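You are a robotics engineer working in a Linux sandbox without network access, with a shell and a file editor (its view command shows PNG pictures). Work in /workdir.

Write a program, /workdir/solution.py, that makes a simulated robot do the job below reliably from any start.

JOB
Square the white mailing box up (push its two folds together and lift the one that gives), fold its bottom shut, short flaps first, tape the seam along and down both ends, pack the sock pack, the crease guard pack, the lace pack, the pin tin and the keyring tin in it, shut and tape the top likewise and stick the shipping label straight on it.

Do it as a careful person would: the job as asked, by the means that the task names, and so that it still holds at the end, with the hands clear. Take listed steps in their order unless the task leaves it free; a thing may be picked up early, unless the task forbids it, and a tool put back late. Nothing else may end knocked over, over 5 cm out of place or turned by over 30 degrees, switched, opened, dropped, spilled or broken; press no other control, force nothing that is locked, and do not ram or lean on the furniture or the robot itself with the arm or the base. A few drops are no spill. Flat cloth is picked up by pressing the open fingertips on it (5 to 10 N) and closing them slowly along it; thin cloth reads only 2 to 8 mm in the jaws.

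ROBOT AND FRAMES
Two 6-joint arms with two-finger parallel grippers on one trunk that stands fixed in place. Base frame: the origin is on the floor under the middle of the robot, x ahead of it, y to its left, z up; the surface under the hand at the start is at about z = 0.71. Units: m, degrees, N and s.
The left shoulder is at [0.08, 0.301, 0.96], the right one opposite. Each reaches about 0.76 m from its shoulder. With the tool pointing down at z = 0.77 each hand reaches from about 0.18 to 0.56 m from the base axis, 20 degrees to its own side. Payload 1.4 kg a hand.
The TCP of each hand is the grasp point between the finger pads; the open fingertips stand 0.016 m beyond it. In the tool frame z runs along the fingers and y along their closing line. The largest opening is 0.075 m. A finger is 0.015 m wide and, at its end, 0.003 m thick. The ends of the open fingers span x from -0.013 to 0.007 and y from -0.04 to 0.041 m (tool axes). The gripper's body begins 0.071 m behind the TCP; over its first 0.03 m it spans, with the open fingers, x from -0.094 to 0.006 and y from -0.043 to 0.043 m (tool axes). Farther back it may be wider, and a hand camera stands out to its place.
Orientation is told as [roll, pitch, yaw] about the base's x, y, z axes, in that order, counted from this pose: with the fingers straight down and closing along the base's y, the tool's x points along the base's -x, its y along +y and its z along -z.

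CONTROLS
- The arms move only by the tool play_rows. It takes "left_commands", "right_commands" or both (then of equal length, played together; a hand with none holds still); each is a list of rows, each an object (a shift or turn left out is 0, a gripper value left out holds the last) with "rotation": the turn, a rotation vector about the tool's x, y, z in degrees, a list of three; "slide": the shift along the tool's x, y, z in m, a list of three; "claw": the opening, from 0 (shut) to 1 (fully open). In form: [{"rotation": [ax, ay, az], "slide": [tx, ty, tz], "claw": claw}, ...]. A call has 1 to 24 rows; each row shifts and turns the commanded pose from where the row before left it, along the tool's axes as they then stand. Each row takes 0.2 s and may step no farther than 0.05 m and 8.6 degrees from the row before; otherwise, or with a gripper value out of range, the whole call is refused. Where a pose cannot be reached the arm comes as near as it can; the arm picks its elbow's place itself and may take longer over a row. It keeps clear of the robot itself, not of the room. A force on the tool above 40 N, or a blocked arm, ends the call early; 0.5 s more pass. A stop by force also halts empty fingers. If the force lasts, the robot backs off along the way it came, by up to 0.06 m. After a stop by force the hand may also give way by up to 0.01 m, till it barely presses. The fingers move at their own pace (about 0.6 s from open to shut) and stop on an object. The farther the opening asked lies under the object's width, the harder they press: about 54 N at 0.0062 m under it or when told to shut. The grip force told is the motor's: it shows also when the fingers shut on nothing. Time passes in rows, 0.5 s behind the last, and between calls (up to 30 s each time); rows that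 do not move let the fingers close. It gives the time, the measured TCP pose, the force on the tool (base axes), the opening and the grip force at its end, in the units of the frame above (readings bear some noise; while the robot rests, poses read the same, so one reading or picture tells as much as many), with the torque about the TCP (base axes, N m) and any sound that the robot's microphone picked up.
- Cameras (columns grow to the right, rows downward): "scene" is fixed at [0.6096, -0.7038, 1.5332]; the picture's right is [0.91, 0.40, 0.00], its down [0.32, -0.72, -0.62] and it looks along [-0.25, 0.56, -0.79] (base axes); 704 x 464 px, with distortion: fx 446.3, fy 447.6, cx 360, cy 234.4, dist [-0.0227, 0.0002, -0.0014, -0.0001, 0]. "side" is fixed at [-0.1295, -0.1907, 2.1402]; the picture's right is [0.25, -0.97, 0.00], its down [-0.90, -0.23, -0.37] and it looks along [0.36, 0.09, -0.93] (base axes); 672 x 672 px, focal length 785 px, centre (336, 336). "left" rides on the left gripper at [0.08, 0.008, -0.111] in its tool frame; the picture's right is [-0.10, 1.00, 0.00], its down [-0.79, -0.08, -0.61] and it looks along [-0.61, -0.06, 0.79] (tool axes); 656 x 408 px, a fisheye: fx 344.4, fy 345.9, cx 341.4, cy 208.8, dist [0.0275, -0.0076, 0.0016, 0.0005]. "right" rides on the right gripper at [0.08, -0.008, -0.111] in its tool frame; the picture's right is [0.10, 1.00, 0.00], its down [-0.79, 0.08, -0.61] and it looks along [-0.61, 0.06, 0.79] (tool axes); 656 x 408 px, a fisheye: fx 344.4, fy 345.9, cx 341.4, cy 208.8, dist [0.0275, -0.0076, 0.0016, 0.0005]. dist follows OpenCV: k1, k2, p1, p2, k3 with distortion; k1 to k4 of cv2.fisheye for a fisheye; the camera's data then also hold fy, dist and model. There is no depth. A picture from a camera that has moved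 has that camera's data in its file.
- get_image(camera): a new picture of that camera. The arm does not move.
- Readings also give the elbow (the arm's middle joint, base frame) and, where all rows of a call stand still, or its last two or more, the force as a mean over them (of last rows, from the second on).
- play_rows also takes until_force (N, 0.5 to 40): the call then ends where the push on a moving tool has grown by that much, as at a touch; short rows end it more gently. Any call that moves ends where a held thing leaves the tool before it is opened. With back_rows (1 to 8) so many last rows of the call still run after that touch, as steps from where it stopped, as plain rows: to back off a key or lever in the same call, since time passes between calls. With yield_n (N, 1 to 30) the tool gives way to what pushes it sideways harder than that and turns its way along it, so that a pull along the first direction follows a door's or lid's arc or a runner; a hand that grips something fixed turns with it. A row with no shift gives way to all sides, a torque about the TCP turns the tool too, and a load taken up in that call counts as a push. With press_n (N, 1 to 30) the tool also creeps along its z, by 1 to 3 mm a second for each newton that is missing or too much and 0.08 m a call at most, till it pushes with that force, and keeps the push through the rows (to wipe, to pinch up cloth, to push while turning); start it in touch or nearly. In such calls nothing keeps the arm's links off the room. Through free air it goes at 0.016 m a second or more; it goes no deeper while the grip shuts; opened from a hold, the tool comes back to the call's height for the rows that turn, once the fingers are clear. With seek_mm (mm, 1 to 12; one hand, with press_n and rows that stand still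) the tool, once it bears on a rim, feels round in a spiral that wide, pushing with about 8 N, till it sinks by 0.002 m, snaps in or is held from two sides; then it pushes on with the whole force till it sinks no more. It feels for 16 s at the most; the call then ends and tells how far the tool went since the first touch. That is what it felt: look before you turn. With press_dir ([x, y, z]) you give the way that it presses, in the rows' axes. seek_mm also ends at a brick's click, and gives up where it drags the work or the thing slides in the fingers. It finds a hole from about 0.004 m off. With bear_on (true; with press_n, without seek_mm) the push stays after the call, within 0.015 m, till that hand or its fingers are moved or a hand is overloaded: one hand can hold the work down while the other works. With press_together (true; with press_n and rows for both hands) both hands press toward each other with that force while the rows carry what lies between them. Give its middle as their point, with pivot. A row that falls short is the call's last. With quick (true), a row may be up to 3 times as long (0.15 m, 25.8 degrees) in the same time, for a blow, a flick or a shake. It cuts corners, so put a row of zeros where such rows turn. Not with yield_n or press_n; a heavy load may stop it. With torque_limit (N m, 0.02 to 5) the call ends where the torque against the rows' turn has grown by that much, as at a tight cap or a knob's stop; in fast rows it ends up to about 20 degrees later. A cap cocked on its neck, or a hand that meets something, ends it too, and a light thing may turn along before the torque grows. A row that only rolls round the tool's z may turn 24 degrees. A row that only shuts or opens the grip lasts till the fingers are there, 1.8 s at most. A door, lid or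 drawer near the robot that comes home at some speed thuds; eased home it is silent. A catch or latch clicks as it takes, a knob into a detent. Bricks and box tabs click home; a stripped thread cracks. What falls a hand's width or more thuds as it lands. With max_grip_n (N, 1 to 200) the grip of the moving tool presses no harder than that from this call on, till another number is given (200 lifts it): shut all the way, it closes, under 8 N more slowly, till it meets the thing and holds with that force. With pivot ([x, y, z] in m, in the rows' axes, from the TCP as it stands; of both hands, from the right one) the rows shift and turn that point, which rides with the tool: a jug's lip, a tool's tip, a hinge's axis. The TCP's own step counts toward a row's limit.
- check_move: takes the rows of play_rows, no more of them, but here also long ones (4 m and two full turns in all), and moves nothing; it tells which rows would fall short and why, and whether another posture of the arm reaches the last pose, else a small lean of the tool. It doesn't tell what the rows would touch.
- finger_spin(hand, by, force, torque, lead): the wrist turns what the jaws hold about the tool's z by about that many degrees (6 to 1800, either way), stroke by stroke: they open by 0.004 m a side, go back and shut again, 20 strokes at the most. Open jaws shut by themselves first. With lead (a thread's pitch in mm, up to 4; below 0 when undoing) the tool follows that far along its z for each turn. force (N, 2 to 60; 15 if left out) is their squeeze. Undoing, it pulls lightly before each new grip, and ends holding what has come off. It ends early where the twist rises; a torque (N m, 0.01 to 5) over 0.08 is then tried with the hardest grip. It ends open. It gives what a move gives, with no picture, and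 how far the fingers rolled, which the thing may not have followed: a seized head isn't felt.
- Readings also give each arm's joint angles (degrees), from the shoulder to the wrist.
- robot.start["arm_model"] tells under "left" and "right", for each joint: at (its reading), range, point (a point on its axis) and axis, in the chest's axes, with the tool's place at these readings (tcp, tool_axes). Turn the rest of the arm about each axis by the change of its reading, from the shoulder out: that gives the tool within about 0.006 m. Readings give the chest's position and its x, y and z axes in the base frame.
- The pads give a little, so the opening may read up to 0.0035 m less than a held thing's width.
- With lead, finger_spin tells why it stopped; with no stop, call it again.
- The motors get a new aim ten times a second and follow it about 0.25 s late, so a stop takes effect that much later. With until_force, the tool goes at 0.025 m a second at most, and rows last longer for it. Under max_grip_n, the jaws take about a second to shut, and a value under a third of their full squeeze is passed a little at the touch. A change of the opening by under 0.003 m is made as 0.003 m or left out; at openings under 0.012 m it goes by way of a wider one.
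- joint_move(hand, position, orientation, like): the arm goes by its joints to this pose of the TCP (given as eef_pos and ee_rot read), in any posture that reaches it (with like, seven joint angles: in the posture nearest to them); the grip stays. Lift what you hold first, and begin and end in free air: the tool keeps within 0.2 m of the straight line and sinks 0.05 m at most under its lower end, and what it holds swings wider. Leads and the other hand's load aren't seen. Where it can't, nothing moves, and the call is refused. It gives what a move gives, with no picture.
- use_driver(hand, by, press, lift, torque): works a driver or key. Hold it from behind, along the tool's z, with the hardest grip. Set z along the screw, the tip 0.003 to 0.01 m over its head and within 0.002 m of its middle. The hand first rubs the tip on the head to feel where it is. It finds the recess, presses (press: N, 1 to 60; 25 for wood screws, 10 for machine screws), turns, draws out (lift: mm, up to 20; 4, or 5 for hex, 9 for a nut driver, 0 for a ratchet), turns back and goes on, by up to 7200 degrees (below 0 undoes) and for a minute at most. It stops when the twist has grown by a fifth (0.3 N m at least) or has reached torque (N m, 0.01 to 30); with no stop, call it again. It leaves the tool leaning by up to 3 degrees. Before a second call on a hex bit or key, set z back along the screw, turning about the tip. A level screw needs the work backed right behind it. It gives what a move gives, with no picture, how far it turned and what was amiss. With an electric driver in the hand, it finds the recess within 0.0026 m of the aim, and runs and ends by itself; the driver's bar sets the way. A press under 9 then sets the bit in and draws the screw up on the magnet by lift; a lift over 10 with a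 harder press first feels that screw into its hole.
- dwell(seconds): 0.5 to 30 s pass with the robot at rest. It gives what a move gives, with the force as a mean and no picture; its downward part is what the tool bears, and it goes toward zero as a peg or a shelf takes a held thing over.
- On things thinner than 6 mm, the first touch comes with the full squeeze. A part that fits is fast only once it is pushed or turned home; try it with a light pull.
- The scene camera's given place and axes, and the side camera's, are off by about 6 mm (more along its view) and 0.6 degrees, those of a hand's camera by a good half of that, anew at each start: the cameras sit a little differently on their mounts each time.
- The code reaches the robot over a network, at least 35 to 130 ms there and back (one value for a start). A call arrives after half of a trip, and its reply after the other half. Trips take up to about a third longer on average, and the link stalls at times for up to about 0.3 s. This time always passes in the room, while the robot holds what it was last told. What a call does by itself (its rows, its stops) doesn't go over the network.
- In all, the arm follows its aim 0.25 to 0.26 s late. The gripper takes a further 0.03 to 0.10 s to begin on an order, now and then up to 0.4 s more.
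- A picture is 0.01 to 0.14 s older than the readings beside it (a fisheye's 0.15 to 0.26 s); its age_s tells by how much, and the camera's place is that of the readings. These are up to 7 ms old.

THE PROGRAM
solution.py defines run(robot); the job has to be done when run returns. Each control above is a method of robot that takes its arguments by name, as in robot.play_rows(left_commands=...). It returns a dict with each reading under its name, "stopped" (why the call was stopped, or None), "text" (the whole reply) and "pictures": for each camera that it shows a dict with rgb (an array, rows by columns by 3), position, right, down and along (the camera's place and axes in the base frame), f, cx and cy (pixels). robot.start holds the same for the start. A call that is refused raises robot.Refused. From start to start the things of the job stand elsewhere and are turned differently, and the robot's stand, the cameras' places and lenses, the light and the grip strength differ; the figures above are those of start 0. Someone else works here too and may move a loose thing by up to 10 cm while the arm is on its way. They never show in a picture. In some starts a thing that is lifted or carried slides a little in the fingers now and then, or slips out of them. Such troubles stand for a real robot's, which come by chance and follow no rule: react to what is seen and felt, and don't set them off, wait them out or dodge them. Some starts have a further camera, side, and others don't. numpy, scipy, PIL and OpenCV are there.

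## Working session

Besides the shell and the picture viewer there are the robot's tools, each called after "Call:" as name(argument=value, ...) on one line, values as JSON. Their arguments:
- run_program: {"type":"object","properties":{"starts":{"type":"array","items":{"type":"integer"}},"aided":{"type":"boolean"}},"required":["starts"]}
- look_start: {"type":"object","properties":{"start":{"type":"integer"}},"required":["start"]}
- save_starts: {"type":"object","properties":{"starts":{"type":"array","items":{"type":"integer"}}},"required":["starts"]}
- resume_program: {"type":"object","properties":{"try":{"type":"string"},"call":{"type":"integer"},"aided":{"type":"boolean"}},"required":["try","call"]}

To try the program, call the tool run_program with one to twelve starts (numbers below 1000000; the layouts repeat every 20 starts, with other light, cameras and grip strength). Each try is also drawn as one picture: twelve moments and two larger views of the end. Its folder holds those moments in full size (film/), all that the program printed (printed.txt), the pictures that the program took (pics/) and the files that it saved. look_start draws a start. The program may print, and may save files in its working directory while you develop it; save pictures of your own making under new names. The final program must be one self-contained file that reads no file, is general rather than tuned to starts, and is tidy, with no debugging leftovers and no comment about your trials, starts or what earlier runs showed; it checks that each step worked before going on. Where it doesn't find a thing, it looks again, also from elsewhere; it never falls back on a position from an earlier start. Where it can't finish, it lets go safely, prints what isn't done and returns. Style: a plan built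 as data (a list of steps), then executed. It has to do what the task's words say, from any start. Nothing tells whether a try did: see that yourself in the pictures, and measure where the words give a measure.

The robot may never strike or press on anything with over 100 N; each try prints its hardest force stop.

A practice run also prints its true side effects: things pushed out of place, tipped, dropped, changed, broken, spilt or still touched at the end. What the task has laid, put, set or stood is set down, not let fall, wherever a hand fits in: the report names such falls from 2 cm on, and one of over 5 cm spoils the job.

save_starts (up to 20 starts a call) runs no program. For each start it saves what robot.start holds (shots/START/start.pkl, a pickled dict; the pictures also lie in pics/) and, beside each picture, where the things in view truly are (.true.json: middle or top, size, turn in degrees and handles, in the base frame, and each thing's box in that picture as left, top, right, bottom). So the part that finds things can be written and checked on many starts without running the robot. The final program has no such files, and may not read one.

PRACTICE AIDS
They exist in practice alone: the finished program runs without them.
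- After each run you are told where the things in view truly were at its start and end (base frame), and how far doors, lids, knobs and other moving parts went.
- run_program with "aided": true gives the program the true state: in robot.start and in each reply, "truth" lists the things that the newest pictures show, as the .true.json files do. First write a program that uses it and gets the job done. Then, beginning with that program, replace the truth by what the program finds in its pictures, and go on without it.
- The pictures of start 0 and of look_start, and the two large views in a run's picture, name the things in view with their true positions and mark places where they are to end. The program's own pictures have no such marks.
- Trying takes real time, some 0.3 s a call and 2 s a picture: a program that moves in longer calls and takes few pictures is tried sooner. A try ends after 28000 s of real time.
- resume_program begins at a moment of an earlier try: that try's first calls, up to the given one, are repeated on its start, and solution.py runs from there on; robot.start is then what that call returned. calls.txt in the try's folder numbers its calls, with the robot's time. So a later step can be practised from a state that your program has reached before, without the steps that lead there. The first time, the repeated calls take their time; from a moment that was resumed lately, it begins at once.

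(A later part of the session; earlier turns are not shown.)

```bash
cd /workdir; ls; wc -l src/*.py hooks.py dev/*.py 2>/dev/null
```

```text
dev
pics
runs
shots
solution.py
src
src_v1
start0
state
tools
view
   284 src/10_kinematics.py
   214 src/20_cameras.py
   193 src/30_body.py
   154 src/40_room.py
   101 src/50_moves.py
   108 src/55_square.py
    73 src/60_box.py
   126 src/62_flaps.py
   102 src/65_tape.py
    12 dev/a1.py
    10 dev/a10.py
    13 dev/a2.py
    13 dev/a3.py
    13 dev/a4.py
    31 dev/a5.py
    14 dev/a6.py
    30 dev/a7.py
    40 dev/a8.py
    25 dev/a9.py
    10 dev/b1.py
    18 dev/b2.py
     8 dev/b3.py
    20 dev/b4.py
    11 dev/c1.py
    13 dev/c2.py
     8 dev/c3.py
    30 dev/cam.py
    18 dev/e1.py
    22 dev/e2.py
     5 dev/env.py
   206 dev/hooks.py
    47 dev/kin.py
    32 dev/lib0.py
    36 dev/lib1.py
    25 dev/ortho.py
    63 dev/sfm.py
    21 dev/t1.py
     4 dev/t2.py
    18 dev/t3.py
    10 dev/t4.py
     4 dev/t5.py
    10 dev/t6.py
    12 dev/t7.py
    12 dev/t8.py
    16 dev/x1.py
    31 dev/x10.py
    18 dev/x11.py
     7 dev/x12.py
    38 dev/x13.py
    19 dev/x14.py
     4 dev/x15.py
     5 dev/x16.py
     5 dev/x17.py
     8 dev/x18.py
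    16 dev/x19.py
    26 dev/x2.py
    13 dev/x20.py
    22 dev/x21.py
    36 dev/x22.py
    29 dev/x23.py
    29 dev/x24.py
     8 dev/x25.py
    25 dev/x3.py
    17 dev/x4.py
    13 dev/x5.py
    27 dev/x6.py
     6 dev/x7.py
    29 dev/x8.py
    18 dev/x9.py
  2684 total
```

```bash
cd /workdir; cat src/10_kinematics.py src/30_body.py
```

```text
from functools import partial
from typing import NamedTuple

import cv2
import numpy as np
import scipy.sparse as sparse
from scipy.optimize import least_squares
from scipy.sparse.csgraph import connected_components
from scipy.spatial.transform import Rotation

cv2.setNumThreads(1)

# ---------------------------------------------------------------- geometry (m, degrees)

TABLE = 0.71
X, Y, Z = np.eye(3)
HANDS = ('left', 'right')
SIDE = {'left': 1.0, 'right': -1.0}
OTHER = {'left': 'right', 'right': 'left'}


class Failed(Exception):
    """A step did not reach its aim."""


def vec(*values):
    return np.array(values, float)


def unit(v):
    return v / np.linalg.norm(v, axis=-1, keepdims=True)


def sin(angle):
    return np.sin(np.radians(angle))


def cos(angle):
    return np.cos(np.radians(angle))


def angle_of(x, y):
    return np.degrees(np.arctan2(y, x))


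def heading(v):
    return angle_of(v[..., 0], v[..., 1])


def wrap(angle, period=360.0):
    return (angle + period / 2) % period - period / 2


def triple(*parts):
    """Vectors from their components, any of which may be an array."""
    return np.stack(np.broadcast_arrays(*parts), axis=-1).astype(float)


def times(amount, direction):
    return np.asarray(amount, float)[..., None] * direction


def dot(a, b):
    return np.sum(a * b, axis=-1)


def cross(a, b):
    return a[..., [1, 2, 0]] * b[..., [2, 0, 1]] - a[..., [2, 0, 1]] * b[..., [1, 2, 0]]


def rotated(R, v):
    return (R @ np.asarray(v, float)[..., None])[..., 0]


def about_axis(k, angle):
    i, j = (k + 1) % 3, (k + 2) % 3
    R = np.zeros(np.shape(angle) + (3, 3))
    R[..., k, k] = 1
    R[..., i, i] = R[..., j, j] = cos(angle)
    R[..., j, i] = sin(angle)
    R[..., i, j] = -R[..., j, i]
    return R


rx, ry, rz = (partial(about_axis, k) for k in range(3))


def turn(rotation_vector):
    return Rotation.from_rotvec(rotation_vector, degrees=True).as_matrix()


def turn_vector(R):
    return Rotation.from_matrix(R).as_rotvec(degrees=True)


class Pose:
    """A place p and axes R, or arrays of them; `a @ b` chains poses and `a(points)` carries points."""

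    def __init__(self, p=(0, 0, 0), R=np.eye(3)):
        self.p, self.R = np.array(p, float), R

    def __matmul__(self, other):
        return Pose(self(other.p), self.R @ other.R)

    def __call__(self, points):
        return rotated(self.R, points) + self.p

    def __getitem__(self, index):
        shape = np.broadcast_shapes(self.p.shape[:-1], self.R.shape[:-2])
        return Pose(np.broadcast_to(self.p, shape + (3,))[index], np.broadcast_to(self.R, shape + (3, 3))[index])

    def axis(self, k):
        return self.R[..., k]

    def inverse(self):
        back = np.swapaxes(self.R, -1, -2)
        return Pose(-rotated(back, self.p), back)

    def shifted(self, by):
        return Pose(self.p + by, self.R)

    def turned(self, R, about):
        return Pose(about + rotated(R, self.p - about), R @ self.R)

    def toward(self, other, share):
        return Pose(self.p + share * (other.p - self.p), self.R @ turn(share * turn_vector(self.R.T @ other.R)))

    def gap(self, other):
        angle = np.degrees(np.arccos(np.clip((np.sum(self.R * other.R) - 1) / 2, -1, 1)))
        return np.linalg.norm(self.p - other.p), angle


def joined(*poses):
    """Arrays of poses, one after the other along their last axis."""
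    parts = [pose[:] for pose in poses]
    return Pose(np.concatenate([part.p for part in parts], axis=-2), np.concatenate([part.R for part in parts], axis=-3))


def tool_axes(roll=0.0, pitch=0.0, yaw=0.0):
    return rz(yaw) @ ry(pitch) @ rx(roll) @ np.diag([-1.0, 1.0, -1.0])


def axes_from(z, x):
    """Axes with the given z, and with x on the side of the given x."""
    z = unit(np.asarray(z, float))
    y = unit(cross(z, np.asarray(x, float)))
    return triple(cross(y, z), y, z)


# ---------------------------------------------------------------- the arms

JOINT_LOW = vec(-148, -88, 16, -87, 3, -117)
JOINT_HIGH = vec(173, 118, 174, 87, 177, 117)
JOINT_PACE = vec(5, 4, 4, 7, 7, 7)
JOINT_LAG = vec(0, 0, 0, 1.2, 1.2, 1.2)
STIFFNESS = np.radians(vec(80, 80, 80, 10, 10, 10))
DEAD_BAND = vec(0.25, 0.95, 0.85, 0.7, 0.8, 0.55)
FLEX = vec(0.03, 0.05, 0.03, 0.47, 0.7, 0.5)
BACKLASH = vec(0.16, 0.05, 0.02, 0.02, 0.08, 0.05)
TIP = vec(-0.003, 0, 0.016)
FLANGE_TO_TCP = vec(0.1663, 0, -0.044)
FLANGE_TO_TOOL = np.array([[0, 0, 1.0], [0, 1, 0], [-1, 0, 0]])


def shoulder(hand):
    return vec(0.06, 0.3 * SIDE[hand], 0.96)


def chain(hand, q):
    """The tool's pose, and a point on each joint's axis and that axis."""
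    s = SIDE[hand]
    q = np.moveaxis(q, -1, 0)
    base = rz(-s * q[0])
    upper = base @ ry(q[1])
    fore = base @ ry(q[1] + q[2] - 90)
    wrist = base @ ry(q[1] + q[2] + q[3] - 90)
    neck = wrist @ rz(s * (q[4] - 90))
    flange = neck @ rx(-s * q[5])
    links = shoulder(hand), 0.02 * base[..., 0], 0.264 * upper[..., 2], fore @ vec(0.245, 0, 0.06), 0.074 * wrist[..., 0], 0 * Z
    points = np.cumsum(np.swapaxes(triple(*links), -1, -2), axis=-2)
    axes = triple(-s * Z, base[..., 1], base[..., 1], base[..., 1], s * wrist[..., 2], -s * neck[..., 0])
    return Pose(points[..., 5, :] + flange @ FLANGE_TO_TCP, flange @ FLANGE_TO_TOOL), points, np.swapaxes(axes, -1, -2)


def forward(hand, q):
    return chain(hand, q)[0]


def inverse(hand, pose):
    """Joint angles for a tool pose; out of reach they lie beyond the joints' limits."""
    s = SIDE[hand]
    flange = pose.R @ FLANGE_TO_TOOL.T
    centre = pose.p - flange @ FLANGE_TO_TCP - shoulder(hand)
    yaw = heading(centre)
    M = rz(-yaw) @ flange
    swing = np.degrees(np.arcsin(np.clip(M[..., 1, 0], -1, 1)))
    pitch = wrap(angle_of(M[..., 0, 0], -M[..., 2, 0]) - 60) + 60
    out = np.hypot(centre[..., 0], centre[..., 1]) - 0.02 - 0.074 * cos(pitch)
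    up = centre[..., 2] + 0.074 * sin(pitch)
    upper, fore = 0.264, np.hypot(0.245, 0.06)
    c = (out ** 2 + up ** 2 - upper ** 2 - fore ** 2) / (2 * upper * fore)
    bend = np.degrees(np.arccos(np.clip(c, -1, 1)) - np.arccosh(np.maximum(c, 1)))
    lean = angle_of(up, out) - angle_of(upper + fore * cos(bend), fore * sin(bend))
    elbow = bend + angle_of(0.245, 0.06)
    return triple(-s * yaw, lean, elbow, pitch - lean - elbow + 90, 90 + s * swing, -s * angle_of(M[..., 1, 1], -M[..., 1, 2]))


def joint_margin(q):
    return np.minimum(q - JOINT_LOW, JOINT_HIGH - q).min(axis=-1)


def joint_torques(hand, q, forces):
    """Torques of forces (base axes) at points (tool axes) about the six joints."""
    tool, points, axes = chain(hand, q)
    return sum((np.sum(cross(tool(at) - points, force) * axes, axis=1) for at, force in forces), np.zeros(6))


def own_weight_torques(hand, q):
    tool, points, axes = chain(hand, q)
    centres = np.vstack([(points[1:4] + points[2:5]) / 2, points[4] + 0.04 * tool.R[:, 2], tool((-0.029, 0, -0.09))])
    weights = np.triu(np.ones((6, 6)))[:, 1:] * vec(11.8, 9.8, 3.9, 3.4, 5.9)
    levers = weights @ centres - weights.sum(axis=1)[:, None] * points
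    return np.sum(cross(levers, -Z) * axes, axis=1)


class Arm:
    """What is known of one arm: its calibration, its readings, its last command and its load.

    A state of the arm is six joint angles and the force with which its point of contact pushes."""

    def __init__(self, hand, reply):
        self.hand = hand
        self.offsets = np.zeros(6)
        self.base = Pose()
        self.mount = None
        self.carried = []
        self.contact, self.push = TIP, np.zeros(3)
        self.trim = np.zeros(6)
        self.slide = np.zeros(6)
        self.read(reply)
        self.aim = self.reading
        self.goal = self.q

    def read(self, reply):
        self.reading = Pose(reply[self.hand + '_eef_pos'], tool_axes(*reply[self.hand + '_ee_rot']))
        self.q = np.delete(np.array(reply[self.hand + '_joint angles'], float), 2)
        self.width = reply[self.hand + '_width']
        self.force = np.array(reply[self.hand + '_ft_force'])
        self.torque = np.array(reply[self.hand + '_ft_torque'])

    @property
    def state(self):
        return np.r_[self.goal, self.push]

    def load(self, q, push):
        """Joint torques from what the hand carries and from the force with which it pushes."""
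        return joint_torques(self.hand, q, self.carried + [(self.contact, -push)])

    def sag(self, q, push):
        return FLEX * (own_weight_torques(self.hand, q) + self.load(q, push))

    def link_angles(self):
        return self.q + self.sag(self.q, self.push) - BACKLASH * self.slide

    @property
    def pose(self):
        return self.base @ forward(self.hand, self.link_angles() + self.offsets)

    @property
    def target(self):
        return self.base @ forward(self.hand, self.goal + self.offsets + self.sag(self.goal, self.push))

    @property
    def miss(self):
        """How far the point of contact is from where it was sent."""
        return self.pose(self.contact) - self.target(self.contact)

    def roughly(self, poses):
        return inverse(self.hand, self.base.inverse() @ poses) - self.offsets

    def solve(self, pose, push=np.zeros(3)):
        """The state that puts the tool at a pose while it pushes with this force."""
        q = self.roughly(pose)
        return np.r_[q - self.sag(q, push), push]


# ---------------------------------------------------------------- moving and looking

def straight(start, end, step=0.03, swing=6.0):
    """Poses along a straight line, without the first."""
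    distance, angle = start.gap(end)
    count = max(1, int(np.ceil(max(distance / step, angle / swing))))
    return [start.toward(end, i / count) for i in range(1, count + 1)]


def stretched(path, count):
    """A path of joint angles spread over `count` rows, without its first point."""
    path = np.array(path)
    at = np.linspace(0, len(path) - 1, count + 1)[1:]
    return np.column_stack([np.interp(at, np.arange(len(path)), column) for column in path.T])


class Body:
    """Both arms and all cameras. Poses given to it are true poses; it allows for friction and load."""

    def __init__(self, robot):
        self.robot = robot
        self.arms = {hand: Arm(hand, robot.start) for hand in HANDS}
        self.fixed = {name: View(name, data).pose for name, data in robot.start['pictures'].items() if name not in HANDS}
        self.interrupted = None
        self.sounds = []

    def call(self, control, **arguments):
        reply = getattr(self.robot, control)(**arguments)
        for arm in self.arms.values():
            arm.read(reply)
        self.sounds.append(str(reply.get('heard')))
        return reply

    def pose(self, hand):
        return self.arms[hand].pose

    def goal(self, hand):
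        return self.arms[hand].target

    def commands(self, hand, states):
        """Motor poses that bring the arm through states, a row each. The slow wrist joints are led."""
        arm, out = self.arms[hand], []
        pace = np.gradient(np.vstack([arm.goal, states[:, :6]]), axis=0)[1:]
        pace[-1] = 0
        for q, push, lead in zip(states[:, :6], states[:, 6:], np.clip(pace * JOINT_LAG, -4, 4)):
            arm.slide = np.clip(arm.slide + (q - arm.goal) / 0.3, -1, 1)
            arm.goal, arm.push = q, push
            motors = q + lead + DEAD_BAND * arm.slide - arm.load(q, push) / STIFFNESS + arm.trim
            out.append(forward(hand, np.clip(motors, JOINT_LOW, JOINT_HIGH)))
        return out

    def play(self, goals, claw=None, rest=0, **options):
        """Run states, a row each, on one or both arms. False if the robot cut the move short."""
        count = max(len(path) for path in goals.values())
        goals = {hand: stretched([self.arms[hand].state, *path], count) for hand, path in goals.items()}
        parts = np.array_split(np.arange(count), int(np.ceil((count + rest) / 22)))
        for part in parts:
            rows = self.rows({hand: path[part] for hand, path in goals.items()})
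            for hand in rows:
                rows[hand] += [{} for _ in range(rest if part is parts[-1] else 0)]
                if claw is not None:
                    rows[hand][0]['claw'] = float(np.clip((claw[hand] if isinstance(claw, dict) else claw) / 0.075, 0, 1))
            if not self.send(rows, **options):
                return False
        return True

    def rows(self, goals):
        aims = {hand: [self.arms[hand].aim] + self.commands(hand, path) for hand, path in goals.items()}
        rows = {hand: [] for hand in goals}
        for steps in zip(*(zip(a, a[1:]) for a in aims.values())):
            gaps = [start.gap(end) for start, end in steps]
            parts = max(1, *(int(np.ceil(max(distance / 0.048, angle / 8.4))) for distance, angle in gaps))
            for hand, (start, end) in zip(aims, steps):
                between = [start.toward(end, k / parts) for k in range(parts)] + [end]
                for before, after in zip(between, between[1:]):
                    change = before.inverse() @ after
                    rows[hand].append({'slide': change.p.tolist(), 'rotation': turn_vector(change.R).tolist()})
                self.arms[hand].aim = end
        return rows

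    def send(self, rows, **options):
        for first in range(0, max(map(len, rows.values())), 24):
            reply = self.call('play_rows', **{h + '_commands': r[first:first + 24] for h, r in rows.items()}, **options)
            short = [f'{key}: {value}' for key, value in reply.items() if 'out of reach' in key or 'short' in key]
            if reply['stopped'] or short:
                self.interrupted = reply['stopped'] or short[0]
                for hand in rows:
                    self.take_up(hand)
                return False
        return True

    def must(self, finished):
        if not finished:
            raise Failed(f'a move was cut short ({self.interrupted})')

    def take_up(self, hand):
        """Make the robot's commanded pose known again after it changed it by itself."""
        arm = self.arms[hand]
        reply = self.call('dwell', seconds=0.5)
        arm.aim, arm.goal, arm.push, arm.trim, arm.slide = arm.reading, arm.q, np.zeros(3), np.zeros(6), np.zeros(6)
        try:
            self.call('joint_move', hand=hand, position=list(reply[hand + '_eef_pos']),
                      orientation=list(reply[hand + '_ee_rot']), like=list(reply[hand + '_joint angles']))
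        except self.robot.Refused:
            pass

    def states(self, hand, poses, push=(0, 0, 0)):
        """The arm's states for poses and for one force, or a force for each pose."""
        poses = list(poses)
        states = np.array([self.arms[hand].solve(*pair) for pair in zip(poses, np.broadcast_to(push, (len(poses), 3)))])
        if joint_margin(states[:, :6]).min() < -1.5:
            raise Failed(f'the {hand} hand cannot reach where it has to go')
        return states

    def follow(self, paths, push={}, **options):
        """Run tool poses, a row each."""
        return self.play({hand: self.states(hand, poses, push.get(hand, 0 * Z)) for hand, poses in paths.items()}, **options)

    def move(self, targets, push={}, step=0.03, swing=6.0, **options):
        """Straight lines to the targets, on which the pushes change evenly to the given ones."""
        paths = {hand: straight(self.goal(hand), pose, step, swing) for hand, pose in targets.items()}
        ramps = {hand: stretched([self.arms[hand].push, push.get(hand, 0 * Z)], len(path)) for hand, path in paths.items()}
        return self.follow(paths, ramps, **options)

    def swing(self, targets, **options):
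        """To the targets with every joint turning evenly."""
        paths = {}
        for hand, pose in targets.items():
            start, end = self.arms[hand].state, self.states(hand, [pose])[0]
            paths[hand] = stretched([start, end], max(1, int(np.ceil(np.max(np.abs(end - start)[:6] / JOINT_PACE)))))
        return self.play(paths, **options)

    def stay(self, hands, **options):
        return self.play({hand: [self.arms[hand].state] for hand in hands}, **options)

    def settle(self, hands, within=0.0015, tries=4):
        """Correct the commands until the joints stand at their goals. True if they do."""
        self.stay(hands, rest=1)
        for _ in range(tries):
            off = []
            for hand in hands:
                arm = self.arms[hand]
                distance, angle = forward(hand, arm.goal).gap(arm.reading)
                if distance > within or angle > 400 * within:
                    miss = np.clip(arm.goal - arm.q, -6, 6)
                    fix = np.abs(miss) > 0.15
                    arm.trim = arm.trim + 0.85 * miss * fix
                    arm.slide = np.where(fix, np.sign(miss), arm.slide)
                    off.append(hand)
            if not off:
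                return True
            self.stay(off, rest=2)
        return False

    def grip(self, hands, width, force=200):
        self.stay(hands, claw=width, rest=4, max_grip_n=force)

    def look(self, name):
        view = View(name, self.robot.get_image(camera=name)['pictures'][name])
        if name in self.fixed:
            view.pose = self.fixed[name]
        elif self.arms[name].mount is not None:
            view.pose = self.pose(name) @ self.arms[name].mount
        return view


def placed(hand, x, y, z, roll=0.0, pitch=0.0, yaw=0.0):
    """A pose given for the left hand, mirrored for the right one."""
    s = SIDE[hand]
    return Pose((x, s * y, z), tool_axes(s * roll, pitch, s * yaw))


OUTER_VIEWS = [(0.30, 0.42, 0.98, 0, 0, 0), (0.38, 0.44, 0.91, 0, 10, -55), (0.30, 0.32, 0.92, -40, -15, -30),
               (0.39, 0.36, 0.90, 10, 8, 25), (0.33, 0.36, 1.08, 0, -45, -25)]
INNER_VIEWS = [(0.30, 0.10, 0.98, 0, 0, 0), (0.33, 0.05, 0.91, -5, 0, -85), (0.33, 0.24, 0.98, 35, -25, 10),
               (0.35, 0.10, 0.90, 5, 0, 35), (0.30, 0.12, 0.95, -35, -10, 10)]
REST = (0.27, 0.45, 0.99, 0, -5, -15)


def survey(body):
    """Photograph the table from many postures and calibrate the arms by it. Gives the pictures."""
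    shots = []
    body.swing({hand: placed(hand, *REST) for hand in HANDS}, claw=0.075)
    for inner in HANDS:
        for near, far in zip(INNER_VIEWS, OUTER_VIEWS):
            body.swing({inner: placed(inner, *near), OTHER[inner]: placed(OTHER[inner], *far)}, rest=5)
            for hand, arm in body.arms.items():
                shots.append((body.look(hand), arm.link_angles(), arm.reading))
        body.swing({hand: placed(hand, *REST) for hand in HANDS})
    calibrate(body.arms, shots)
    return [view for view, _, _ in shots]
```

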